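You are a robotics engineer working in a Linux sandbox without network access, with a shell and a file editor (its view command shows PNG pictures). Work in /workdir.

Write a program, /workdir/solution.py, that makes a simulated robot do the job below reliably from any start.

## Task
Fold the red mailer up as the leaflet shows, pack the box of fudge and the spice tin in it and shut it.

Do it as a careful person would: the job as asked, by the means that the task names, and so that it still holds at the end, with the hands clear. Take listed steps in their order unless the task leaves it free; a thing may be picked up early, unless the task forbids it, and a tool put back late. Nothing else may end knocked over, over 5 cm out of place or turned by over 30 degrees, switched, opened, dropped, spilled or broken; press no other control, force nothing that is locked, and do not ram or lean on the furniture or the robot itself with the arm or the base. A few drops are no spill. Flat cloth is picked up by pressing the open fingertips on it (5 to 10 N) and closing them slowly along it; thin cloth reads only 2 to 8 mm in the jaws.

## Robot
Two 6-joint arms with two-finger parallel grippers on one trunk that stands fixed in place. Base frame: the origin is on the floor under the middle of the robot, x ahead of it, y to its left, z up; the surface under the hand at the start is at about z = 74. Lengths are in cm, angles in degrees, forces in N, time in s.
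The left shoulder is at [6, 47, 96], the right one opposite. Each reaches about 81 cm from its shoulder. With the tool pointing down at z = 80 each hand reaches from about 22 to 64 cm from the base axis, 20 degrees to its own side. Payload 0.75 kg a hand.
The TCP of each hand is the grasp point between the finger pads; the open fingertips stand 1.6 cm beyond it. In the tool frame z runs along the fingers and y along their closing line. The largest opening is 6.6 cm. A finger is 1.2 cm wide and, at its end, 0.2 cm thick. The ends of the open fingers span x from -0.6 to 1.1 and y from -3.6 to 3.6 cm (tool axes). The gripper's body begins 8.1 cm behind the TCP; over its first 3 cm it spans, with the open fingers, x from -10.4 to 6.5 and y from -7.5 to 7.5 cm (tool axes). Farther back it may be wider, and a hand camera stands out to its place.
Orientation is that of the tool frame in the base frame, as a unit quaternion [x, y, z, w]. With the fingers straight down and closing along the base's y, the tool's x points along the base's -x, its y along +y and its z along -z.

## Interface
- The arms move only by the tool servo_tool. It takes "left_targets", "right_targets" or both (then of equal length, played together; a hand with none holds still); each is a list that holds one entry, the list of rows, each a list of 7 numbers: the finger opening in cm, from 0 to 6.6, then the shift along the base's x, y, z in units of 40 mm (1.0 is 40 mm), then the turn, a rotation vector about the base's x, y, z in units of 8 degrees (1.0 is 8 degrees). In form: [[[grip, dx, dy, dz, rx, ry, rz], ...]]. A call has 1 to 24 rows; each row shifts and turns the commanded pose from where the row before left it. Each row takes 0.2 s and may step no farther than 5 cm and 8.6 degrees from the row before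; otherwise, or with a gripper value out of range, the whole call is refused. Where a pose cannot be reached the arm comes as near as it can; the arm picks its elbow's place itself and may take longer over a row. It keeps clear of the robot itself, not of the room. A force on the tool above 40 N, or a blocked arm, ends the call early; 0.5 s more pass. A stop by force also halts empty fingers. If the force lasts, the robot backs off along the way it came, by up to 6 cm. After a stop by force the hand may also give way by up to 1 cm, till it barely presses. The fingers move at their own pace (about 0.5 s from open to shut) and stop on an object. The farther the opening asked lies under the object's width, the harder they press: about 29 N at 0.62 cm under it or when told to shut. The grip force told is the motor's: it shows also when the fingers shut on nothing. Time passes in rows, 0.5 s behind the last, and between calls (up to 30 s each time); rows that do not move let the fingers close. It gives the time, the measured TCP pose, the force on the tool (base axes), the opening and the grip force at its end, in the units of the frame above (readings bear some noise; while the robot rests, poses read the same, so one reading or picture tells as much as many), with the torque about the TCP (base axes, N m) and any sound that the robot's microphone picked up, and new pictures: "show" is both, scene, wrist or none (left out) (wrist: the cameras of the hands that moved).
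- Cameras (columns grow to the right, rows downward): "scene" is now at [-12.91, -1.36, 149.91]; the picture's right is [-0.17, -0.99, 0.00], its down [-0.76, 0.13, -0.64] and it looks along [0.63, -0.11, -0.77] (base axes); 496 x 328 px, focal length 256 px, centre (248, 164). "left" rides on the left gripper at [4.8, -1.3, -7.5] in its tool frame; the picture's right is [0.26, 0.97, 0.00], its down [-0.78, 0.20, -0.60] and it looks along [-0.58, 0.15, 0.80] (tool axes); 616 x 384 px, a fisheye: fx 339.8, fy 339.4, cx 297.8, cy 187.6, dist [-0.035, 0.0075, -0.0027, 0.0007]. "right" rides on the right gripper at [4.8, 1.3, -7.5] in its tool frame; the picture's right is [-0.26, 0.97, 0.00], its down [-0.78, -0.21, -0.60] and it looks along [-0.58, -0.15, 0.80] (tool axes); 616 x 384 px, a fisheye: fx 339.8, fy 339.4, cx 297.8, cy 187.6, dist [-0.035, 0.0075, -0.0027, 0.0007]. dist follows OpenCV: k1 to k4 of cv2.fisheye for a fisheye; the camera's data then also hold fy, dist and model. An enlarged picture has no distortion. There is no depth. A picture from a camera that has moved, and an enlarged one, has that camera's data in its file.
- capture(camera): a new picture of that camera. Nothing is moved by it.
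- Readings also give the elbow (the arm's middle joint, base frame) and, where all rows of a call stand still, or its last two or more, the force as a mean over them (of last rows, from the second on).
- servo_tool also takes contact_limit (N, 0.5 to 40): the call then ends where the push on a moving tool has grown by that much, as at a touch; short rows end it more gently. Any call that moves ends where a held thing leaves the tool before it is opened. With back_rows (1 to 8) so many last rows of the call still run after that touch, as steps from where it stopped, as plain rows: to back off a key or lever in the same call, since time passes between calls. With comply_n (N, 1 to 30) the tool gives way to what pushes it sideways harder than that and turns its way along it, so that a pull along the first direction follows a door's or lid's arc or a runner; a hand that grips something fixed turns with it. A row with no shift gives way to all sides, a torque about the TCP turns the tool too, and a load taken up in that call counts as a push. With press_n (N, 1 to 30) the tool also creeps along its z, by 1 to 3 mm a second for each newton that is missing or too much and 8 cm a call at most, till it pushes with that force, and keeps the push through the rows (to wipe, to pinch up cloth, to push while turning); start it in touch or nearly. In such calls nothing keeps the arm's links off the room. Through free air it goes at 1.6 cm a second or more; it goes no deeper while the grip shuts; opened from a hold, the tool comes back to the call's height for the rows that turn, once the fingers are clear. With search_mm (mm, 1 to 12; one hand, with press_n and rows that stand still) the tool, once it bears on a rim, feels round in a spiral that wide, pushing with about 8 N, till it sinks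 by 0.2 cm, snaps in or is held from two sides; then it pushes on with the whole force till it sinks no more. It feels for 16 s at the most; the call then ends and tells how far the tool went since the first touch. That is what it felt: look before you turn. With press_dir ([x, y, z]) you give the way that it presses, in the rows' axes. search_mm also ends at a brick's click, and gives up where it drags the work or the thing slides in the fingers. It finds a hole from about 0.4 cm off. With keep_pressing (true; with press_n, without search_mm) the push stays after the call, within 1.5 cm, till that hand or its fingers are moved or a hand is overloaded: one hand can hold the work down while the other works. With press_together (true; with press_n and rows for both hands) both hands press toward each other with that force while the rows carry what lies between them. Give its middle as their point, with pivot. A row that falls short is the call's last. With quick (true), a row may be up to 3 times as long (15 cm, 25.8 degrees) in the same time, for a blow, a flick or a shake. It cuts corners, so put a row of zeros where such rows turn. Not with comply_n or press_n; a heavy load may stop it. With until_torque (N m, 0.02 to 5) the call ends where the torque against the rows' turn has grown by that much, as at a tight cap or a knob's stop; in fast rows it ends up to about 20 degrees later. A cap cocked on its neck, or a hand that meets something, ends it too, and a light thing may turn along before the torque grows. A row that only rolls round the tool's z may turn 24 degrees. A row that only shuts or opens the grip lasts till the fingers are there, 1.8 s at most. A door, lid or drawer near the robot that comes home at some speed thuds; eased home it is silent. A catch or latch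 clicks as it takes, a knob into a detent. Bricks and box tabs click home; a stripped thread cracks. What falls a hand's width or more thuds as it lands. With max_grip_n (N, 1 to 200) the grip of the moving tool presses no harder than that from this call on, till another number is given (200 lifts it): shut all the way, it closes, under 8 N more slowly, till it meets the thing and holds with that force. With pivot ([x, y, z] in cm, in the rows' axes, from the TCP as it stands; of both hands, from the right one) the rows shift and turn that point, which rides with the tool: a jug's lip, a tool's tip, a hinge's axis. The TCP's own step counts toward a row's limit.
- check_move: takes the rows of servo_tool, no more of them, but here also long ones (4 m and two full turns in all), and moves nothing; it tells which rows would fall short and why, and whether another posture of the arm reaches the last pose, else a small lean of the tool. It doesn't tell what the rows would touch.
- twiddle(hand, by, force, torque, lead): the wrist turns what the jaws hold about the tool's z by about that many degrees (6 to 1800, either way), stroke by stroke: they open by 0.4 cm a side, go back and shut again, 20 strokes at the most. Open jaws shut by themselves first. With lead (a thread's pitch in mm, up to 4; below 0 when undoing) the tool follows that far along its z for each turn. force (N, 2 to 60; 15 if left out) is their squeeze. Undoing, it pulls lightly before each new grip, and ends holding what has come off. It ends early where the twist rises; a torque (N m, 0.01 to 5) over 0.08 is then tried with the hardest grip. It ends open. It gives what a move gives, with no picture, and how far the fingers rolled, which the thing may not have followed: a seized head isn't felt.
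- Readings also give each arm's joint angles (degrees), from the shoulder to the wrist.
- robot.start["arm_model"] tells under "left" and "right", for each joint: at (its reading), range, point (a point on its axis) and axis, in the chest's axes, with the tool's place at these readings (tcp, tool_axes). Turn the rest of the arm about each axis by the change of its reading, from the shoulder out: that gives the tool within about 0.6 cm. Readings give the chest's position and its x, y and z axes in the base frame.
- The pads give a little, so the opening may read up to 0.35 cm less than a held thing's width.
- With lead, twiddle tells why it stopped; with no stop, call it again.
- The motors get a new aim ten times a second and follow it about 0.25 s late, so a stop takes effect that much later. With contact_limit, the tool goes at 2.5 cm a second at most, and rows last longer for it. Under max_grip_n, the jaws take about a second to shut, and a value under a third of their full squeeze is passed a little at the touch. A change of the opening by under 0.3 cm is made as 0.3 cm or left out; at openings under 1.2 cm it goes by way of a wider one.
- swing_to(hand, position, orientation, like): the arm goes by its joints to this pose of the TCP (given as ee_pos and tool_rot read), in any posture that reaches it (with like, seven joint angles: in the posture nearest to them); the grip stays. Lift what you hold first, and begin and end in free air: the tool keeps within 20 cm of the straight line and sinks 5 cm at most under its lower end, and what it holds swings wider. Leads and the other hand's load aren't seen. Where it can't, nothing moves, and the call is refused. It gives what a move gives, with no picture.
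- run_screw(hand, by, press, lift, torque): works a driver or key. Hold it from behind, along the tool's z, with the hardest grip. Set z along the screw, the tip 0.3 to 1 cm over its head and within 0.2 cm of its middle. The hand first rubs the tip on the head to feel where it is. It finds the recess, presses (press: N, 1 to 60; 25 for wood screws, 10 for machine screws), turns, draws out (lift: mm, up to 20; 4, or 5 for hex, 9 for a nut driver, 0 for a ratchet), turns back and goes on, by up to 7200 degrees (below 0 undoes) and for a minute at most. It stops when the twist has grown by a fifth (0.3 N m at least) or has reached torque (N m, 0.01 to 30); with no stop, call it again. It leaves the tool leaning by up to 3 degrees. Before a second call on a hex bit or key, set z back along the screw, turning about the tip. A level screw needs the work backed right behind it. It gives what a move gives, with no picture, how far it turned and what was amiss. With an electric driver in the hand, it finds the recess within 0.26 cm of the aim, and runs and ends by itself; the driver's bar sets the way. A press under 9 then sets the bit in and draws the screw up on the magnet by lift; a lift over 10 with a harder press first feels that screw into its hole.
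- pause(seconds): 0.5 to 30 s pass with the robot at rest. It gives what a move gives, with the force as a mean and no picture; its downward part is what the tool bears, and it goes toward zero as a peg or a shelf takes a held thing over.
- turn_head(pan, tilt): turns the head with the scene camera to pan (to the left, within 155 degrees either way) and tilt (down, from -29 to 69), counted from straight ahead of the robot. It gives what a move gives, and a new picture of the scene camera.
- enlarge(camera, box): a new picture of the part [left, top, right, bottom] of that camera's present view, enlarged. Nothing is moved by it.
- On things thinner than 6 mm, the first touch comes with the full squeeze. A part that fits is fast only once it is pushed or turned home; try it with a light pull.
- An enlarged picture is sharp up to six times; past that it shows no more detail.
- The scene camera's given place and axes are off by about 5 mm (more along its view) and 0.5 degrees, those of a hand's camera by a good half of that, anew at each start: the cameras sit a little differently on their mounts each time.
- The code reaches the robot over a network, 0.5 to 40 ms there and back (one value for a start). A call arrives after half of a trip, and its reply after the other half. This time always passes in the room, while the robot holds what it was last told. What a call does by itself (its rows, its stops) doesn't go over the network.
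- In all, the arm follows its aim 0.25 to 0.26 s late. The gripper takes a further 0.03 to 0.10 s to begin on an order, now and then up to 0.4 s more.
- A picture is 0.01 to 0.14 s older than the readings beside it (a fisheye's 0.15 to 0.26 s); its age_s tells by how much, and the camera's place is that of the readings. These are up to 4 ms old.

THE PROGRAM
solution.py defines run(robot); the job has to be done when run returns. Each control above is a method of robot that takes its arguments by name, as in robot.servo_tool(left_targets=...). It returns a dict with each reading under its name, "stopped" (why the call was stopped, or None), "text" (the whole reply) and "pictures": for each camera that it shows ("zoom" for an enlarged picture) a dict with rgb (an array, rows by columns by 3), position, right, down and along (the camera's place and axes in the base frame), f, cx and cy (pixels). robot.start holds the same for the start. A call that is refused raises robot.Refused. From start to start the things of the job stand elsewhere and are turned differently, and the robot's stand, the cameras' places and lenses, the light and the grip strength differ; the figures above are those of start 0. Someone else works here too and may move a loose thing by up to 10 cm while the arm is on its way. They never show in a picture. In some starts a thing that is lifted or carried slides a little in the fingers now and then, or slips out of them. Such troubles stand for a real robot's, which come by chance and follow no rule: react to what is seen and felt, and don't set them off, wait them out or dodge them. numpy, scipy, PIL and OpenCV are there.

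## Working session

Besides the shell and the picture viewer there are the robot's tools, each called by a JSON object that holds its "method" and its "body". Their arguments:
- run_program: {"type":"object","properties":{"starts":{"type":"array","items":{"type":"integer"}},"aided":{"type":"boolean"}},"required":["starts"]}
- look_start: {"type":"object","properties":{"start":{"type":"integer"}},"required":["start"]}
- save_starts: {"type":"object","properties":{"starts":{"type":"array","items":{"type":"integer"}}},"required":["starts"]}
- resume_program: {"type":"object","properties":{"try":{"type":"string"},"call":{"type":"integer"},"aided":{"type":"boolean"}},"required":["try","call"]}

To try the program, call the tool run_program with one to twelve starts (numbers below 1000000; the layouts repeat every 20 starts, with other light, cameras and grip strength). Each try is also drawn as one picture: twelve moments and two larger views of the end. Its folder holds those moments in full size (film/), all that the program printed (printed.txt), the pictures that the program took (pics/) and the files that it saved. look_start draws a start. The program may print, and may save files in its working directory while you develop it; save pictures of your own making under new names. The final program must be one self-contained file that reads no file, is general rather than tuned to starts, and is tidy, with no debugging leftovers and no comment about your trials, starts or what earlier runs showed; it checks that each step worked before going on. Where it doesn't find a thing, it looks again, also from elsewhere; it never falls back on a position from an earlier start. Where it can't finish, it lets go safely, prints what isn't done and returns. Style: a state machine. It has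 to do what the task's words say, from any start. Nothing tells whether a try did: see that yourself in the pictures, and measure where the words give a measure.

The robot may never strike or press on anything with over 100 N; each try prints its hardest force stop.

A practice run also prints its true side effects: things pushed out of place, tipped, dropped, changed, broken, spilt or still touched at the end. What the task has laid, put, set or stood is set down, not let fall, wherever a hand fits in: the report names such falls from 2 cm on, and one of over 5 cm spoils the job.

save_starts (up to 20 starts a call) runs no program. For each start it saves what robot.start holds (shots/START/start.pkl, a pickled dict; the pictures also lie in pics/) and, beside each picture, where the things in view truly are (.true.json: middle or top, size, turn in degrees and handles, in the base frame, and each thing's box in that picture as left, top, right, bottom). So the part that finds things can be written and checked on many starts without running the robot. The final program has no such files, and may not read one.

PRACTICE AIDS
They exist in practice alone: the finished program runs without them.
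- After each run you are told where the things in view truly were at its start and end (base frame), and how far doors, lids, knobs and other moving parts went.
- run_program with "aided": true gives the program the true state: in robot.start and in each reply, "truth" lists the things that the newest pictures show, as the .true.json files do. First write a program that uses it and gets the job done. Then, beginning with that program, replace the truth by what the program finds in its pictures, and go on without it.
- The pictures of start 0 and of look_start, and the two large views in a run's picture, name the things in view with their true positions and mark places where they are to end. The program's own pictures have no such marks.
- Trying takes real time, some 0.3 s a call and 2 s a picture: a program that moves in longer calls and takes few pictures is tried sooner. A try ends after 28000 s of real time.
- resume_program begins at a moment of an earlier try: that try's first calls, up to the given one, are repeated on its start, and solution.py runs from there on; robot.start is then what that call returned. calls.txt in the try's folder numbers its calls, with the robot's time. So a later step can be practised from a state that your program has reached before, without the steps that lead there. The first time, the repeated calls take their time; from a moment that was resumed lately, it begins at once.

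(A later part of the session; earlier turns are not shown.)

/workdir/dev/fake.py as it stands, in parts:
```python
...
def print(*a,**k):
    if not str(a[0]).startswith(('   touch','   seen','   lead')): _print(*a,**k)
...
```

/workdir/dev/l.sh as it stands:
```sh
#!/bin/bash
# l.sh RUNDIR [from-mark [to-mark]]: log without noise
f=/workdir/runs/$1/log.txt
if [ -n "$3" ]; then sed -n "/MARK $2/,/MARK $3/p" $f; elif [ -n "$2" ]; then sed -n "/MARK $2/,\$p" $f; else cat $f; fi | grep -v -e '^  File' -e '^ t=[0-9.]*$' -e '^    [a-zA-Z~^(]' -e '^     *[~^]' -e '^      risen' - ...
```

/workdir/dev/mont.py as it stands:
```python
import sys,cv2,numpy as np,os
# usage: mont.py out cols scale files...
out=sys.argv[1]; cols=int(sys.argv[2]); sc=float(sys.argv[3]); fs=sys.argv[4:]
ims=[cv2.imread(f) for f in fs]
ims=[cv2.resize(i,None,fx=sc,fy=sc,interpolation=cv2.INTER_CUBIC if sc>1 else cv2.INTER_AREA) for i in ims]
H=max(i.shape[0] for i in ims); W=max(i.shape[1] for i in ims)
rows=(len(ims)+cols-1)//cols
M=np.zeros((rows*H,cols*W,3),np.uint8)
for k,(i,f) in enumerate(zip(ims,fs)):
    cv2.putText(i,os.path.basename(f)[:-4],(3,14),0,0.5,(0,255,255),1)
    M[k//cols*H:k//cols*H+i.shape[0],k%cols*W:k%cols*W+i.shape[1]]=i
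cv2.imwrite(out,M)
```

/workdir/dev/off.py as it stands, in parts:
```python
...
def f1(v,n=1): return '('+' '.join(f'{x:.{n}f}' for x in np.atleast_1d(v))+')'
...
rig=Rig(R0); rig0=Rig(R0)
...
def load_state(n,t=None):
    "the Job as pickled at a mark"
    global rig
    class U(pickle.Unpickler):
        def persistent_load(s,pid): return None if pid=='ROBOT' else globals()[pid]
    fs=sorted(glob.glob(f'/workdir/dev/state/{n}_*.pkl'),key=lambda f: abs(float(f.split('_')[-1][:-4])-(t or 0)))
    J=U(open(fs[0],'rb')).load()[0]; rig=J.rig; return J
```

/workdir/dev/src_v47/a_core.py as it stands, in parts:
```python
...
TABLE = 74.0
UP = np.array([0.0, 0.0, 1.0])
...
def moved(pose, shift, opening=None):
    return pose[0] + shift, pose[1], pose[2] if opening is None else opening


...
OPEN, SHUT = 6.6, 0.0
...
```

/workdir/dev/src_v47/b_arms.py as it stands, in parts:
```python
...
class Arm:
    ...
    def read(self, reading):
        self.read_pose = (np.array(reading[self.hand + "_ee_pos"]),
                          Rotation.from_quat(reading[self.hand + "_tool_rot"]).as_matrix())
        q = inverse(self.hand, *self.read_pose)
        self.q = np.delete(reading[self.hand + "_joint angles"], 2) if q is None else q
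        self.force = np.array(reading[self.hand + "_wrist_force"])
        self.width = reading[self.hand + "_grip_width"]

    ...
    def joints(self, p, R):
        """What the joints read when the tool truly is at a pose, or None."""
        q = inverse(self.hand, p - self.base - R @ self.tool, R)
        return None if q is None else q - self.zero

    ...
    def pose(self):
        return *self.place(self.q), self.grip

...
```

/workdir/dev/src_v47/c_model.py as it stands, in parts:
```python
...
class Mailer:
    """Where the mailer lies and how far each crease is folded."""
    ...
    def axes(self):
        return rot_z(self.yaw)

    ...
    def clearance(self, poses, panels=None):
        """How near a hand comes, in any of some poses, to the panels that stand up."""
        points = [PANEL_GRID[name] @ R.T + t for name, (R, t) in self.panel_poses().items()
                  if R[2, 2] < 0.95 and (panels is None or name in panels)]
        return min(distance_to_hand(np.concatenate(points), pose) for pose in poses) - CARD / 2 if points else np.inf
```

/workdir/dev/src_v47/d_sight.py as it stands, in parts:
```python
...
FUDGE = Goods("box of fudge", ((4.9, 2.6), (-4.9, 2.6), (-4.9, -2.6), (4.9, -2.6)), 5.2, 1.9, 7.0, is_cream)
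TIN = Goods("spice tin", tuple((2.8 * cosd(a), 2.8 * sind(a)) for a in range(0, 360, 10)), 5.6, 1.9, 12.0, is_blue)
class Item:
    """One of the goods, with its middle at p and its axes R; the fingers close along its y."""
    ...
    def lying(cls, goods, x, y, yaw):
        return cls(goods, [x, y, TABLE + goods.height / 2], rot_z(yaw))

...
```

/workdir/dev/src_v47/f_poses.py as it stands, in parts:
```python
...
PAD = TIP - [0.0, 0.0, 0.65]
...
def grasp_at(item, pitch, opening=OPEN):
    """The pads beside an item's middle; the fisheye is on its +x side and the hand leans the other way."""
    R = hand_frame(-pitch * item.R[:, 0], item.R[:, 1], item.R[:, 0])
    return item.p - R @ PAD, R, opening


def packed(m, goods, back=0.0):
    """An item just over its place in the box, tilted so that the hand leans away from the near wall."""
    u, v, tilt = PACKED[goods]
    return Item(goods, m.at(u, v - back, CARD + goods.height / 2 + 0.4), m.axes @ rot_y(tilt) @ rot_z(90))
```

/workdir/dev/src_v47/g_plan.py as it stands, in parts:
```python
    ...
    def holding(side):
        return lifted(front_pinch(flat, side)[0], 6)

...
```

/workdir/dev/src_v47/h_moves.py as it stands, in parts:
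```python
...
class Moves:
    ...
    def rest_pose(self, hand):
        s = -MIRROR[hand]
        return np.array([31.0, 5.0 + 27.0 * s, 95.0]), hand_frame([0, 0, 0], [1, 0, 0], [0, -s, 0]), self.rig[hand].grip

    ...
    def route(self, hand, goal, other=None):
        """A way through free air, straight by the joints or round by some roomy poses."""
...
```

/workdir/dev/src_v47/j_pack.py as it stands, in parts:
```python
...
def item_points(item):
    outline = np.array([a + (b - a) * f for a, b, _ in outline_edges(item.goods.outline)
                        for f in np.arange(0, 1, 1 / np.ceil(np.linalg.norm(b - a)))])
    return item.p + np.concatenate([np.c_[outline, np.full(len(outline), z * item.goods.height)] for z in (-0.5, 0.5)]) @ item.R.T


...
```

```bash
cd /workdir; sed -n 1,221p src/d_calib.py | sed -n 60,221p
```

```text
def find_edges(camera, points, tangents, outward, reach, inside, outside, measure=None):
    """Search across some edges for a step from one kind of colour to another.

    Returns which of the points have one, where it lies in the picture, and the direction across it.
    """
    start = project(camera, points)
    along = project(camera, points + 0.02 * tangents) - start
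    across = np.stack([along[:, 1], -along[:, 0]], 1) / (np.linalg.norm(along, axis=1, keepdims=True) + 1e-9)
    across *= np.sign(((project(camera, points + 0.02 * outward) - start) * across).sum(1, keepdims=True))
    steps = np.arange(-reach - 3, reach + 3.1, 0.5)
    colours = sample(camera["image"], start[:, None] + steps[None, :, None] * across[:, None])
    values = measure(colours) if measure else colours
    k = np.arange(len(steps) - 12)
    score = np.nan_to_num(np.linalg.norm(values[:, k + 8] - values[:, k + 4], axis=-1))
    score *= inside(colours[:, k]) * outside(colours[:, k + 12]) * np.exp(-0.5 * (steps[k + 6] / (0.8 * reach)) ** 2)
    found = np.flatnonzero(score.max(1) > 6)
    best = score.argmax(1)[found]
    part = values[found[:, None], best[:, None] + np.arange(13)]
    rise = part[:, :1] - part[:, -1:]
    share = np.clip(((part - part[:, -1:]) * rise).sum(-1) / ((rise * rise).sum(-1) + 1e-9), 0, 1)
    return found, start[found] + (steps[best] + 0.5 * (np.nansum(share, 1) - 0.5))[:, None] * across[found], across[found]


def fit_to_edges(camera, rim, reaches, doubt, *colours):
    """The shift of a camera that lays a rim (points, tangents, outward) on its edges, and the fit's weight matrix."""
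    x = np.zeros(6)
    for reach in reaches:
        found, edge, across = find_edges(shifted(camera, x), *rim, reach, *colours)
        if len(found) < 28:
            return None
        blur = max(0.5, reach / 10)
        x, weight, errors = robust_fit(lambda y: ((project(shifted(camera, y), rim[0][found]) - edge) * across).sum(1) / blur,
                                       x, doubt, (4, 2))
    return (x, weight) if np.median(np.abs(errors)) < 1.4 else None


def finger_rim():
    """The edges of the open fingers' ends, in tool axes."""
    rim = []
    for s in (-1, 1):
        for start, way, outward, lengths in (
            ((-0.08, 3.3, 1.6), (1, 0, 0), (0, 0, 1), np.linspace(0.2, 0.85, 6)),
            ((-0.1, 3.3, 1.6), (-0.36, 0.1, -1), (-1, 0, 0), np.linspace(0.3, 4.5, 12)),
            ((0.86, 3.6, 1.6), (0.203, 0.43, -1), (1, 0, 0), np.linspace(0.4, 3.0, 8)),
        ):
            rim += [np.array([np.add(start, np.multiply(way, d)), way, outward]) * [1, s, 1] for d in lengths]
    return tuple(np.swapaxes(rim, 0, 1))


def find_mount(hand, views):
    """How a hand's camera sits on its mount, from the open fingers in its pictures."""
    fits = [fit_to_edges(in_axes(picture, *forward(hand, q)), finger_rim(), (24, 16, 10, 6, 4, 3),
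                         [0.25] * 3 + [0.25] * 3, is_hand, lambda rgb: ~is_hand(rgb)) for q, picture in views]
    fits = [fit[0] for fit in fits if fit is not None]
    return np.median(fits, 0) if fits else np.zeros(6)


def fit_to_blank(camera, blank, reaches=(45, 40, 30, 20, 12, 8, 5, 4, 4), doubt=(3, 3, 3, 6, 6, 6)):
    rim = blank.edges(camera["position"], blank.silhouette(camera["position"]))
    return fit_to_edges(camera, rim, reaches, doubt, is_red, is_green, redness)


def camera_change(camera, other):
    """The shift that takes one camera's place and axes to another's."""
    axes = [np.column_stack([c[axis] for axis in ("right", "down", "along")]) for c in (camera, other)]
    return np.r_[other["position"] - camera["position"], to_rotvec(axes[1] @ axes[0].T)]


def calibrate(rig, views, blank):
    """Find the arms' errors, the scene camera's error and the blank's place from (camera name, joints, picture) views.

    Returns the blank, the scene camera's shift and how many views of each camera agree with them.
    """
    fitted = []
    for name, q, picture in views:
        fit = fit_to_blank(picture, blank, *([(24, 16, 12, 8, 5, 4), [2.0] * 6] if name == "scene" else []))
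        if fit is not None:
            spread = 2 * np.linalg.inv(fit[1]) + np.diag([0.03**2] * 3 + [0.1**2] * 3)
            fitted.append((name, q, picture, fit[0], np.linalg.cholesky(np.linalg.inv(spread)).T))
    mounts = {hand: find_mount(hand, [view[1:] for view in views if view[0] == hand]) for hand in HANDS}
    doubt = np.r_[np.tile([0.7, 0.7, 0.7, 2.5, 2.5, 3] + [0.3] * 3 + [0.15] * 3 + [0.15] * 3, 2), [0.5] * 6, 2.0, 2.0, 3.0]

    def misfit(x):
        for hand, own in zip(HANDS, (x[:15], x[15:30])):
            rig[hand].zero, rig[hand].base, rig[hand].tool = own[:6], own[6:9], own[9:12]
            rig[hand].mount = mounts[hand] + np.r_[0, 0, 0, own[12:]]
        out, turn = [], rot_z(x[38])
        for name, q, picture, seen, weight in fitted:
            camera = shifted(picture, x[30:36]) if name == "scene" else rig[name].camera(picture, q)
            camera = in_axes(camera, blank.at(0, 0) + [x[36], x[37], 0] - turn @ blank.at(0, 0), turn)
            out.append(weight @ (camera_change(picture, camera) - seen))
        return np.concatenate(out)

    x, _, errors = robust_fit(misfit, np.zeros(39), doubt, (100, 10, 3))
    errors = np.abs(errors).reshape(-1, 6).max(1)
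    good = {name: sum(f[0] == name and e < 6 for f, e in zip(fitted, errors)) for name in (*HANDS, "scene")}
    return blank.changed(x[36:]), x[30:36], good


def track(mailer, cameras, doubts, slack, loose):
    """Fit the mailer's silhouette to some pictures.

    doubts: how far each camera may be off; slack: how far the mailer may have moved (cm);
    loose: how far some creases may be off. Returns the mailer, each camera's shift and its count of fitting edge points.
    """
    names, first = list(loose), 3 + len(loose)
    doubt = np.concatenate([[slack, slack, 5 * slack], list(loose.values()), *doubts])

    def state(y):
        return (mailer.changed(y[:3], {name: mailer.angles[name] + d for name, d in zip(names, y[3:])}),
                [shifted(camera, shift) for camera, shift in zip(cameras, y[first:].reshape(-1, 6))])

    def misfit(y):
        m, seen = state(y)
        return np.concatenate([((project(camera, m.edges(camera["position"], which)[0]) - edge) * across).sum(1) / blur
                               for camera, (which, edge, across) in zip(seen, matches)])

    x = np.zeros(len(doubt))
    for reach in [r for r in (2.4, 1.8, 1.3, 0.9, 0.6, 0.4, 0.25, 0.15, 0.15) if r <= max(0.6, 1.5 * slack)]:
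        m, seen = state(x)
        matches, blur = [], max(1.0, 4 * reach)
        for camera in seen:
            which = m.silhouette(camera["position"])
            rim = m.edges(camera["position"], which)
            pixels = reach * camera["f"] / np.percentile(np.linalg.norm(rim[0] - camera["position"], axis=1), 25)
            found, edge, across = find_edges(camera, *rim, int(np.clip(pixels, 3, 45)), is_red, is_backdrop, redness)
            matches.append((which[found], edge, across))
        x, _, errors = robust_fit(misfit, x, doubt, (1.5,))
    errors = np.split(np.abs(errors), np.cumsum([len(match[0]) for match in matches]))
    return state(x)[0], x[first:].reshape(-1, 6), [int((e < 1.5).sum()) for e in errors[:-1]]


def covered(mailer, camera):
    """Which pixels of a picture the mailer would fill."""
    mask, points = np.zeros(camera["image"].shape[:2], np.uint8), mailer.edges(camera["position"])[0]
    pixels = np.round(4 * np.clip(project(camera, points), -2000, 3000)).astype(np.int32)
    ahead = (points - camera["position"]) @ camera["along"] > 0.5
    for k in range(len(PANELS)):
        if (ahead & (EDGE_PANEL == k)).sum() > 2:
            cv2.fillPoly(mask, [pixels[ahead & (EDGE_PANEL == k)]], 1, shift=2)
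    return mask


def best_match(options, cameras, cost=lambda m: 0):
    """The one of some mailers that best fills the red of some pictures."""
    votes = [is_red(camera["image"]) * 1.0 - is_backdrop(camera["image"]) for camera in cameras]
    return max(options, key=lambda m: sum(vote[covered(m, camera) > 0].sum() for vote, camera in zip(votes, cameras)) - cost(m))


def scan(mailer, cameras, name, span):
    """The mailer with one crease at its best angle within a span."""
    angles = mailer.angles[name] + np.arange(-span, span + 1, 2.5)
    return best_match([mailer.changed(angles={name: angle}) for angle in angles[angles > -4]], cameras,
                      lambda m: 3 * abs(m.angles[name] - mailer.angles[name]))


def mismatch(mailer, camera):
    """The share of the mailer's expected picture in which the table is seen instead."""
    mask = covered(mailer, camera) > 0
    red, green = is_red(camera["image"])[mask].sum(), is_green(camera["image"])[mask].sum()
    return green / (red + green + 1)
```

```bash
cd /workdir; sed -n 536,545p runs/047_start42/calls.txt; python3 dev/mont.py /tmp/m.png 2 1.0 runs/047_start42/film/09_818s.png runs/047_start42/film/10_911s.png runs/047_start46/film/01_26s.png runs/047_start46/film/02_54s.png; python3 -c "
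from PIL import Image; print(Image.open('/tmp/m.png').size)"; sed -n 80,110p dev/fake.py; cat src/g_plan.py
```

```text
536 897.8 s capture
537 899.6 s servo_tool
538 901.4 s servo_tool
539 902.3 s servo_tool
540 905.2 s servo_tool
541 906.8 s servo_tool
542 906.8 s capture
543 909.2 s servo_tool
544 911.4 s servo_tool
545 911.4 s enlarge
(1280, 800)
Eyes.hand=lambda s,h: None
Packing.check_packed=lambda *a: None
Closing.see_lid=lambda s: None
best_match=lambda o,c: o[0]
for n in eval(sys.argv[1]):
    S,cam,m,items,room=start_room(n); WORLD={i.goods:i for i in items}; fake=Fake(S); J=Job(Rig(fake)); LOOKS=SL=0; t0=time.time()
    print('== layout',n,f1([m.x,m.y,m.yaw]))
    try: J.run()
    except StopIteration: pass
    print('   t',round(fake.t),'calls',fake.n,'pics',LOOKS,'slides',SL,'cpu',round(time.time()-t0),flush=True)


# --------------------------------------------------------------------------
# Choosing where on the table each stage of the job is done
# --------------------------------------------------------------------------
Stage = namedtuple("Stage", "poses angles card supports")
EASY = 2.0
ORIGIN = Mailer(0.0, 0.0, 0.0)


def card_points(m):
    return m.edges(m.at(0, 0, 50))[0][::4]


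def build_stages():
    """For each stage, with the mailer at the origin: key poses, the creases at its start, the card's extent, spots that bear a load."""
    flat = ORIGIN
    front = flat.changed(angles={"front": FRONT_REST})
    eared = front.changed(angles={name: 100.0 for name in PANELS if "ear" in name})
    half, walled = eared.changed(angles={"back": BACK_HALFWAY}), eared.changed(angles={"back": 90.0})
    box = flat.changed(angles={name: 90.0 for name in PANELS if name.split()[0] in ("front", "back", "outer", "top", "inner")})

    def stage(shapes, folds=(), left=(), right=()):
        spots = [np.add(fold.hinge, (fold.length + 0.5) * np.array(fold.out)) for fold in folds] + [(-7, -4), (7, -4), (-7, 4), (7, 4)]
        return Stage([("left", pose) for pose in left] + [("right", pose) for pose in right], shapes[0].angles,
                     np.concatenate([card_points(m) for m in shapes]), np.array([flat.at(*spot) for spot in spots]))

    def lifted(pose, by=8.0):
        return [pose, moved(pose, by * UP)]

    def prying(fold):
        return [moved(finger_at(flat, fold, 0, 1.6), 0.3 * UP), moved(finger_at(flat, fold, 0, 0.8), 9 * UP)]

    def creasing(fold, angle):
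        return prying(fold) + [finger_at(flat, fold, a, 0, 1.3) for a in (angle, 130, 110, 80)] + [moved(finger_at(flat, fold, 85, 1.2, 1.3), 5 * UP)]

    def sweeping(side):
        return lifted(ear_sweep(flat, side)[0], 6) + ear_sweep(flat, side)[2::2]

    def holding(side):
        return lifted(front_pinch(flat, side)[0], 6)

    def halfway(side):
        return lifted(round_back_crease(flat, back_ear_pinch(flat, side, *FIRST_PINCHES[side]), BACK_HALFWAY + 1), 6)

    def back_ear(side):
        return (creasing(BACK_EARS[side], EAR_CREASE) + lifted(pinning(flat, EAR_PINS[OTHER[side]]))
                + lifted(back_ear_pinch(flat, side, *FIRST_PINCHES[side]), 7) + halfway(side)[:1])

    def siding(side):
        pushes = ((30, 10, 38, 1.6), (60, 10, 33, 2.2), (90, 7, 22, 5.1, 0, OPEN), (92, 60, 34, 5.1, 0, OPEN), (92, 102, 34, 5.1, 0, OPEN))
        return prying(SIDE_WALLS[side]) + [side_push(flat, side, *push) for push in pushes] + lifted(side_foot(flat, side, 4.2), 10)

    def winging(side):
        return wing_sweep(box, side, ((8.5, 2.5, 5.0), (8.0, -2.8, 1.5), *SWEEP[::2]))

    second = back_ear_pinch(half, "L", *SECOND_PINCH)
    packing = [moved(grasp_at(packed(box, goods, back), PITCH, goods.width + 0.7), height * UP)
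               for goods in PACKED for height, back in ((0, 0), (7.3, 2))]
    return {
        "front wall": stage([flat, front], [FRONT_WALL], [pose for pin in FRONT_PINS for pose in lifted(pinning(flat, pin))],
                            prying(FRONT_EDGE) + creasing(FRONT_WALL, FRONT_CREASE) + holding("R")),
        "left front ear": stage([front], left=sweeping("L") + holding("L"), right=holding("R")),
        "right front ear": stage([front], left=holding("L"), right=sweeping("R")),
        "back ears": stage([eared, half], BACK_EARS.values(), back_ear("L") + holding("L"), back_ear("R")),
        "left side": stage([half, walled], [SIDE_WALLS["L"]],
                           halfway("L") + lifted(second, 5) + lifted(round_back_crease(flat, second, 56), 10) + siding("L"),
                           halfway("R") + lifted(astride(flat, "R", CARD, 3.0, 0.4), 10)),
        "right side": stage([walled.changed(angles={"outer L": 90.0})], [SIDE_WALLS["R"]], lifted(wall_pinch(flat, "L", 0.8, 3.0)), siding("R")),
        "pack left": stage([box], left=packing),
        "pack right": stage([box], right=packing),
        "lid": stage([box], left=winging("L") + flap_sweep(box) + [wedge(box, 48), wedge(box, TUCKED), on_lid(box, 88, 6.8, 6), lid_front(box)],
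                     right=winging("R") + [wall_top(box)]),
    }


STAGES = build_stages()
PLACES = [(x, y, yaw) for x in np.arange(27.0, 42.0, 0.5) for y in np.arange(-4.0, 17.0, 2) for yaw in np.arange(-110.0, -34.0, 5)]


def laid(points, place):
    """Points given for the mailer at the origin, for the mailer at a place."""
    return points @ place.axes.T + [place.x, place.y, 0.0]


def apart(a, b):
    """A rough length of the way from one place of the mailer to another."""
    return np.hypot(a.x - b.x, a.y - b.y) + 0.2 * abs(wrap(a.yaw - b.yaw))


class Plan:
    """A place of the mailer for each stage, and ways between places."""

    def __init__(self, rig, room):
        self.rig, self.room, self.places = rig, room, {}
        last = Mailer(32.0, 6.0, -70.0)
        for name in STAGES:
            last = self.places[name] = self.best_place(name, last)

    def card_gap(self, points):
        """How far the card keeps from the things on the table and from the robot; what lies flat passes below its platform."""
        return min(self.room.gap(points), (points[:, 0] - PLATFORM_EDGE + 6.0 * (points[:, 2] < TABLE + 1)).min())

    def ease(self, name, place, enough=-np.inf):
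        """The least of a stage's margins at a place, roughly in cm; the search ends once it is below `enough`."""
        stage = STAGES[name]
        ease = min(EASY, self.card_gap(laid(stage.card, place)) + 0.3, 0.5 - self.room.past_edge(laid(stage.supports, place)).max())
        for hand, pose in stage.poses:
            if ease < enough:
                break
            pose = carried(pose, ORIGIN, place)
            q = self.rig[hand].joints(*pose[:2])
            if q is None:
                return -9.0
            ease = min(ease, joint_margin(q) / 4, platform_gap((*forward(hand, q), pose[2])) - 0.6, self.room.gap(hand_cloud(pose)))
        return ease

    def best_place(self, name, near):
        best, score = near, self.ease(name, near)
        for place in sorted((Mailer(*place) for place in PLACES), key=lambda place: apart(place, near)):
            cost = 0.2 + 0.05 * apart(place, near)
            if EASY - cost < score:
                break
            value = self.ease(name, place, score + cost) - cost
            if value > score:
                best, score = place, value
        return best

    def suits(self, name, m):
        """Whether a stage can be done where the mailer lies."""
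        return self.ease(name, m) > min(1.2, self.ease(name, self.places[name]) - 0.5)

    def way(self, m, goal, holds=()):
        """Places on a way, bowed round what stands on the table, that the (hand, pose) in holds can follow."""
        change, card = np.array([goal.x - m.x, goal.y - m.y, wrap(goal.yaw - m.yaw)]), card_points(Mailer(0, 0, 0, m.angles))
        count = int(np.ceil(max(np.hypot(*change[:2]) / 0.7, abs(change[2]) / 2.0, 2)))

        def bowed(bow):
            return [m.changed(f * change + 4 * f * (1 - f) * np.array(bow)) for f in np.linspace(0, 1, count + 1)]

        def cost(bow):
            places = bowed(bow)[1:-1:1 + count // 12]
            crowding = np.mean([max(0.0, 1.5 - self.card_gap(laid(card, place))) ** 2 for place in places])
            stuck = sum(not self.rig[hand].can_reach([carried(pose, m, place) for place in places], 1.0) for hand, pose in holds)
            return crowding + 100 * stuck + 0.01 * np.linalg.norm(bow)

        return bowed(min(((x, y, f * change[2]) for x in (0, -1.5, -3, -6) for y in (0, -4, 4) for f in (0, -0.25, 0.25)), key=cost))

    def swept(self, m):
        """The map cells that the card or the fingers will pass low over."""
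        outlines = []
        for name, stage in STAGES.items():
            goal = self.places[name]
            shapes = [corners for place in self.way(Mailer(m.x, m.y, m.yaw, stage.angles), goal) for corners in place.corners()]
            shapes += [cloud[cloud[:, 2] < TABLE + 3.0] for _, pose in stage.poses for cloud in [hand_cloud(carried(pose, ORIGIN, goal))]]
            outlines += [cv2.convexHull(points[:, :2].astype("f4"))[:, 0] for points in shapes if (points[:, 2] < TABLE + 3.0).any()]
            m = goal
        return footprint(outlines)
```

View /tmp/m.png

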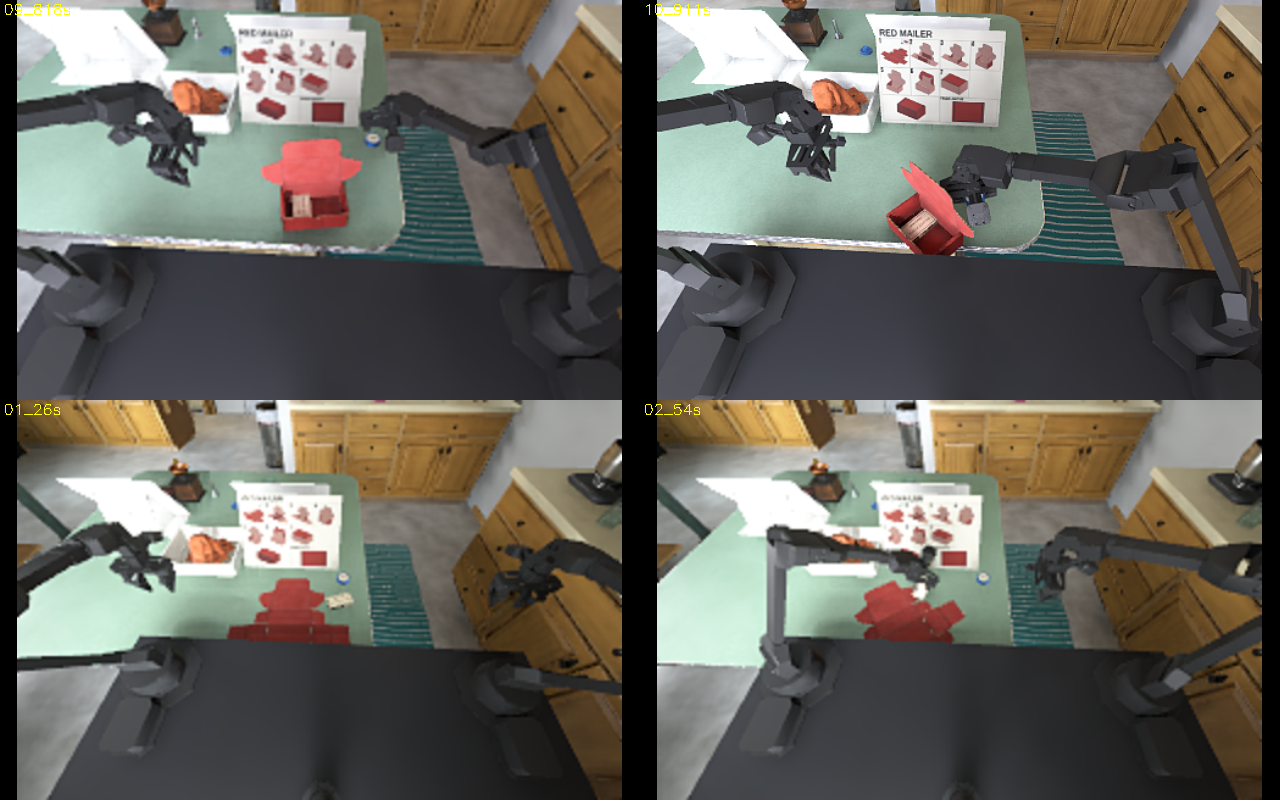

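```bash
cd /workdir; cat > /tmp/r1.py <<'E'
exec(open('/workdir/dev/off.py').read())
J=load_state(46,26.4); rig=J.rig
item=Item.lying(FUDGE,40.2,-4.67,-71.4); pose=moved(grasp_at(item,20),3.2*UP,SHUT); arm=rig['left']; arm.goal=arm.q=arm.joints(*pose[:2]); arm.grip=0
r=J.rest_pose('right'); rig['right'].goal=rig['right'].q=rig['right'].joints(*r[:2])
held=Item(FUDGE,[0.25,0,PAD[2]],pose[1].T@item.R)
spot=Item.lying(FUDGE,38,37,12.6)
way=J.route('left',moved(holding(held,spot),3.4*UP))
for p in way[::3]:
    pts=item_points(Item(FUDGE,p[0]+p[1]@held.p,p[1]@held.R)); print(f1(p[0]),f1(p[1][:,2],2),'low',f1(pts[:,2].min()-TABLE,2),f1(arm.joints(*p[:2]),0))
J=load_state(42,758.3); rig=J.rig; J.mailer=Mailer(35.46,2.17,-79.9,J.mailer.angles)
item=Item.lying(TIN,55.74,-16.77,1); pose=moved(grasp_at(item,13),3.2*UP,SHUT); arm=rig['right']; arm.goal=arm.q=arm.joints(*pose[:2]); arm.grip=0
r=J.rest_pose('left'); rig['left'].goal=rig['left'].q=rig['left'].joints(*r[:2])
held=Item(TIN,[0.11,0,PAD[2]],pose[1].T@item.R); U=J.mailer.axes[:,0]
over=moved(holding(held,packed(J.mailer,TIN,2.0)),7.3*UP); beside=moved(over,(17-3.5)*U)
print(J.mailer.angles)
for p in J.route('right',beside): print(f1(p[0]),f1(p[1][:,0],2),f1(J.mailer.clearance([p]),2),f1(J.mailer.clearance([(p[0],p[1],5.5)]),2))
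E
python3 /tmp/r1.py
```

```text
(40.6 -3.1 78.9) (0.12 -0.31 -0.94) low (2.97) (53 52 62 7 47 154)
(42.3 -0.1 78.9) (0.17 -0.27 -0.95) low (2.18) (51 49 68 3 45 135)
(43.6 3.1 78.9) (0.20 -0.23 -0.95) low (1.37) (49 46 73 -0 43 117)
(44.7 6.3 78.9) (0.23 -0.19 -0.95) low (0.69) (47 43 79 -4 41 98)
(45.4 9.5 79.0) (0.26 -0.15 -0.95) low (0.26) (45 40 84 -7 39 79)
(45.9 12.7 79.1) (0.29 -0.11 -0.95) low (0.16) (43 38 90 -11 37 60)
(46.0 15.9 79.2) (0.31 -0.08 -0.95) low (0.40) (41 35 95 -14 35 41)
(45.9 19.0 79.3) (0.32 -0.05 -0.95) low (0.27) (39 32 101 -18 33 23)
(45.4 22.0 79.4) (0.33 -0.02 -0.94) low (0.39) (36 29 106 -21 30 4)
(44.6 25.0 79.4) (0.34 0.01 -0.94) low (0.79) (34 26 112 -25 28 -15)
(43.6 27.8 79.4) (0.35 0.03 -0.94) low (1.40) (32 23 117 -28 26 -34)
(42.2 30.5 79.4) (0.35 0.05 -0.94) low (2.10) (30 21 122 -32 24 -53)
(40.7 33.0 79.3) (0.35 0.06 -0.94) low (2.75) (28 18 128 -35 22 -71)
(38.8 35.4 79.2) (0.34 0.07 -0.94) low (3.23) (26 15 133 -39 20 -90)
{'base': 0.0, 'front': 89.0, 'back': np.float64(89.2956844775962), 'lid': np.float64(-0.7595709243366687), 'flap': 0.0, 'back ear L': 90.0, 'front ear L': 90.0, 'outer L': 90.0, 'top L': 90.0, 'inner L': 90.0, 'wing L': 0.0, 'back ear R': 90.0, 'front ear R': 90.0, 'outer R': 90.0, 'top R': 90.0, 'inner R': 90.0, 'wing R': 0.0}
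(55.3 -16.8 81.0) (0.97 0.02 0.23) (4.49) (4.49)
(55.3 -16.8 83.0) (0.97 0.02 0.22) (4.55) (4.55)
(52.2 -15.6 84.0) (0.97 0.05 0.22) (3.99) (3.99)
(49.1 -14.8 84.9) (0.97 0.08 0.22) (2.72) (1.87)
(45.9 -14.3 85.8) (0.97 0.11 0.22) (1.90) (-0.44)
(42.7 -14.1 86.5) (0.97 0.14 0.22) (1.70) (-0.62)
(39.6 -14.3 87.2) (0.96 0.17 0.22) (3.06) (2.47)
(36.5 -14.8 87.8) (0.95 0.21 0.22) (5.95) (5.71)
(36.6 -14.7 85.8) (0.95 0.21 0.22) (5.44) (5.37)
(36.5 -14.8 83.8) (0.95 0.21 0.22) (3.99) (3.99)
```

```bash
cd /workdir; cat > /tmp/st.py <<'E'
import re,glob,collections,numpy as np
rows=[]
for f in sorted(glob.glob('/workdir/runs/04[67]_*/log.txt')):
    st='survey'
    for l in open(f):
        m=re.match(r'#### MARK (\w+)',l)
        if m: st=m[1]
        m=re.match(r'   look (\w*) .*n=\[(\d+)[^\]]*\] mis=([\d.]+).*ERR (\S+) (\S+) (\S+)',l)
        if m: rows.append((f.split('/')[3],st,m[1],int(m[2]),float(m[3]),np.hypot(float(m[4]),float(m[5])),abs(float(m[6]))))
g=collections.defaultdict(list)
for r in rows:
    if r[5]<1.3 and r[6]<3.5: g[r[1],r[2]].append(r)
    else: print('BAD',r)
for k,v in g.items(): print(k,len(v),'n',sorted(r[3] for r in v)[:4],int(np.median([r[3] for r in v])),'mis',sorted(r[4] for r in v)[-3:])
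E
python3 /tmp/st.py; grep -c "mismatch (" runs/047*/log.txt
```

```text
BAD ('047_start42', 'pack_goods', 'r', 257, 0.01, np.float64(12.199528679420366), 53.1)
BAD ('047_start42', 'pack_goods', '', 47, 0.23, np.float64(3.792690338005464), 79.0)
BAD ('047_start42', 'pack_goods', '', 20, 0.17, np.float64(4.998899878973373), 106.9)
BAD ('047_start47', 'left_side', '', 186, 0.01, np.float64(6.500538439237168), 18.1)
BAD ('047_start47', 'left_side', '', 186, 0.01, np.float64(6.500538439237168), 18.1)
BAD ('047_start51', 'front_wall', '', 20, 0.08, np.float64(1.8601075237738276), 15.9)
BAD ('047_start51', 'front_wall', '', 19, 0.06, np.float64(1.8626862323000082), 15.9)
BAD ('047_start51', 'front_wall', '', 19, 0.07, np.float64(1.8993156662334991), 14.5)
BAD ('047_start51', 'front_wall', 'r', 10, 0.08, np.float64(2.07624661348309), 10.1)
BAD ('047_start51', 'right_side', '', 201, 0.0, np.float64(2.1518828964420904), 2.6)
('clear_table', '') 24 n [199, 208, 208, 208] 241 mis [0.03, 0.04, 0.07]
('front_wall', '') 114 n [143, 144, 155, 157] 237 mis [0.05, 0.06, 0.07]
('front_wall', 'r') 42 n [141, 143, 147, 149] 165 mis [0.07, 0.08, 0.09]
('front_ears', '') 60 n [143, 147, 150, 167] 248 mis [0.04, 0.05, 0.06]
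('back_ears', 'r') 31 n [179, 182, 182, 185] 260 mis [0.02, 0.02, 0.02]
('back_ears', '') 30 n [261, 264, 264, 267] 340 mis [0.0, 0.0, 0.0]
('back_ears', 'l') 32 n [193, 196, 201, 202] 269 mis [0.01, 0.01, 0.01]
('left_side', '') 75 n [110, 112, 116, 117] 195 mis [0.05, 0.06, 0.06]
('left_side', 'l') 35 n [100, 110, 124, 132] 222 mis [0.02, 0.02, 0.02]
('right_side', '') 19 n [136, 190, 203, 222] 248 mis [0.0, 0.0, 0.0]
('right_side', 'r') 27 n [169, 169, 169, 171] 215 mis [0.01, 0.01, 0.01]
('pack_goods', 'l') 11 n [125, 131, 160, 181] 186 mis [0.08, 0.09, 0.11]
('pack_goods', '') 28 n [159, 165, 167, 184] 242 mis [0.01, 0.01, 0.01]
('shut_lid', '') 31 n [144, 144, 153, 155] 204 mis [0.01, 0.01, 0.01]
('press_home', '') 16 n [135, 150, 172, 172] 189 mis [0.01, 0.01, 0.03]
('pack_goods', 'r') 6 n [148, 169, 190, 202] 196 mis [0.01, 0.01, 0.01]
runs/047_start21/log.txt:3
runs/047_start25/log.txt:0
runs/047_start28/log.txt:2
runs/047_start42/log.txt:3
runs/047_start44/log.txt:0
runs/047_start46/log.txt:1
runs/047_start47/log.txt:2
runs/047_start49/log.txt:0
runs/047_start51/log.txt:2
runs/047_start52/log.txt:1
runs/047_start54/log.txt:0
runs/047_start57/log.txt:0
```

```bash
cd /workdir; W=230 dev/l.sh 047_start21 front_wall front_ears | head -40; echo; W=230 dev/l.sh 047_start51 front_wall front_ears | head -12
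```

```text
#### MARK front_wall t 151.8 call 83 wall 251 cpu 9 (23.2 22.4 -88.6)
   look  23.19 22.39 -88.6 moved -0.00 -0.00 -0.0 n=[176]  ERR -0.21 -0.31 -0.6 
sliding t=169.7 | l (40.52 33.08 0.28) F(-5 3 11) g0.00 | r (41.72 12.46 0.61) F(-5 -4 10) g0.00 || M=(23.7, 22.5, 74.2, -88, 0)
sliding t=171.2 | l (40.63 32.87 0.32) F(-4 4 8) g0.00 | r (42.70 12.26 0.60) F(-4 1 8) g0.00 || M=(24.2, 21.7, 74.2, -86, 0)
   look  24.34 21.01 -86.8 moved 0.16 -0.03 -1.6 n=[208]  ERR -0.16 -0.29 0.2  || M=(24.5, 21.3, 74.2, -87, 0)
   look  24.36 21.01 -86.8 moved 0.02 -0.00 0.0 n=[162]  ERR -0.14 -0.29 0.2 
sliding t=200.9 | l (38.42 26.07 0.33) F(3 6 15) g0.00 | r (45.15 -6.61 -0.05) F(-8 -2 7) g0.00 || M=(23.5, 14.3, 74.2, -81, 0)
sliding t=202.4 | l (37.35 25.51 0.32) F(7 1 9) g0.00 | r (46.70 -7.76 -0.03) F(-3 -1 2) g0.00 || M=(22.5, 13.7, 74.2, -81, 0)
sliding t=203.7 || M=(22.4, 13.7, 74.2, -81, 0)
sliding t=205.0 | l (37.17 25.66 0.30) F(-1 -2 10) g0.00 | r (46.20 -7.54 -0.03) F(-2 -6 7) g0.00 || M=(22.4, 13.8, 74.2, -80, 0)
   mismatch (0.35)
   look  22.25 13.47 -80.4 moved -10.29 7.62 -36.0 n=[203]  ERR -0.15 -0.33 -0.4 
   look  22.27 13.47 -80.4 moved 0.02 0.00 0.0 n=[143]  ERR -0.13 -0.33 -0.4 
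sliding t=232.7 | l (38.75 25.64 0.29) F(8 -2 11) g0.00 | r (45.50 -7.03 -0.06) F(-10 -6 8) g0.00 || M=(26.2, 10.3, 74.2, -69, 0)
sliding t=234.2 | l (37.35 25.65 0.25) F(6 -1 11) g0.00 | r (45.64 -7.04 -0.04) F(-4 3 9) g0.00 || M=(24.9, 10.2, 74.2, -68, 0)
sliding t=235.6 | r (47.02 -7.88 0.09) F(-4 -3 0) g0.00 || M=(24.9, 10.3, 74.2, -68, 0)
sliding t=237.1 | r (47.10 -7.79 -0.06) F(1 -8 11) g0.00 || M=(24.9, 10.3, 74.2, -69, 0)
   mismatch (0.25)
   look  24.66 10.00 -68.5 moved -8.52 4.39 -25.2 n=[218]  ERR -0.24 -0.30 -0.5  || M=(24.9, 10.3, 74.2, -68, 0)
   look  24.67 9.99 -68.5 moved 0.01 -0.00 0.0 n=[169]  ERR -0.23 -0.31 -0.5 
sliding t=263.1 | l (38.19 25.68 0.29) F(7 -1 10) g0.00 | r (45.70 -7.21 -0.08) F(-8 -6 8) g0.00 || M=(29.3, 7.9, 74.2, -57, 0)
sliding t=264.4 | l (37.40 25.71 0.27) F(7 -0 9) g0.00 | r (46.60 -7.52 0.14) F(-4 -3 0) g0.00 || M=(28.8, 7.8, 74.2, -56, 0)
sliding t=265.7 | r (46.52 -7.08 -0.06) F(3 -0 11) g0.00 || M=(28.7, 7.8, 74.2, -56, 0)
sliding t=267.0 | r (46.22 -7.17 -0.07) F(6 4 8) g0.00
   mismatch (0.13)
   look  28.32 7.54 -56.5 moved -4.11 1.66 -12.6 n=[237]  ERR -0.18 -0.36 -0.5  || M=(28.5, 7.9, 74.2, -56, 0)
   look  28.31 7.54 -56.5 moved -0.01 -0.00 -0.0 n=[196]  ERR -0.19 -0.36 -0.5 
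sliding t=291.7 | l (37.36 25.99 0.29) F(-3 3 9) g0.00 | r (45.42 -7.40 0.25) F(-7 -5 9) g0.00 || M=(30.5, 7.2, 74.2, -51, 0)
sliding t=293.0 | l (37.47 25.87 0.29) F(-4 6 14) g0.00 | r (45.99 -7.40 0.25) F(-7 -5 11) g0.00 || M=(30.9, 7, 74.2, -50, 0)
   look  30.70 6.61 -50.3 moved -1.68 0.57 -5.1 n=[251]  ERR -0.20 -0.39 -0.3 
   look  30.69 6.60 -50.3 moved -0.01 -0.01 0.0 n=[207]  ERR -0.21 -0.40 -0.3 
sliding t=316.3 | l (37.59 25.80 0.26) F(-2 3 16) g0.00 || M=(31.8, 6.8, 74.2, -47, 0)
   look  31.61 6.36 -47.3 moved -0.96 0.30 -2.9 n=[251]  ERR -0.19 -0.34 -0.3  || M=(31.8, 6.7, 74.2, -47, 0)
Trouble at 'fold the front wall up': could not bring the mailer into reach.
   at front_wall > bring
trouble t=322.8 | l (31.04 31.78 19.64) F(2 -3 -1) g0.00 | r (31.06 -21.52 19.89) F(4 2 -1) g0.00
   look  31.60 6.36 -47.3 moved -0.01 -0.00 0.0 n=[251]  ERR -0.20 -0.34 -0.3 
#### MARK front_wall t 328.6 call 185 wall 611 cpu 13 (31.6 6.4 -47.3)
   look  31.59 6.36 -47.3 moved -0.01 -0.00 0.0 n=[210]  ERR -0.21 -0.34 -0.3 
sliding t=345.2 | l (37.45 25.97 0.29) F(-7 7 13) g0.00 | r (45.92 -7.28 0.28) F(-8 -7 9) g0.00 || M=(32.4, 6.6, 74.2, -46, 0)

#### MARK front_wall t 68.4 call 38 wall 120 cpu 6 (42.7 9.5 -169.7)
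   look  42.75 9.51 -169.7 moved 0.03 0.00 -0.0 n=[242]  ERR -0.05 0.01 0.3 
sliding t=97.0 | l (32.08 17.84 0.40) F(7 1 11) g0.00 | r (38.07 -4.77 0.40) F(-5 -4 9) g0.00 || M=(35.8, 8.1, 74.1, -95, 0)
sliding t=98.3 | l (30.94 17.96 0.41) F(6 -3 8) g0.00 | r (38.30 -4.48 0.40) F(-4 -2 8) g0.00 || M=(35.5, 8.3, 74.1, -93, 0)
sliding t=99.4 || M=(35.5, 8.3, 74.2, -93, 0)
sliding t=100.5 | l (30.89 18.18 0.39) F(-2 -4 10) g0.00 || M=(35.5, 8.3, 74.1, -93, 0)
   look  33.54 8.22 -77.1 moved -1.23 1.53 -5.4 n=[20]  ERR -1.86 0.02 15.9  || M=(35.4, 8.2, 74.2, -93, 0)
   look  33.54 8.30 -77.1 moved 0.00 0.09 -0.1 n=[19]  ERR -1.86 0.10 15.9 
sliding t=127.2 | l (51.24 23.26 0.46) F(8 -5 10) g0.00 | r (45.89 -7.18 0.29) F(-7 -5 9) g0.00 || M=(35, 8.2, 74.2, -67, 0)
sliding t=128.7 | l (50.01 23.56 0.44) F(8 -4 11) g0.00 | r (46.12 -7.12 0.28) F(1 5 10) g0.00 || M=(34.5, 7.8, 74.2, -65, 0)
sliding t=129.8
   look  32.55 7.37 -49.5 moved 0.26 1.44 -5.5 n=[19]  ERR -1.85 -0.43 14.5  || M=(34.4, 7.8, 74.2, -64, 0)
```

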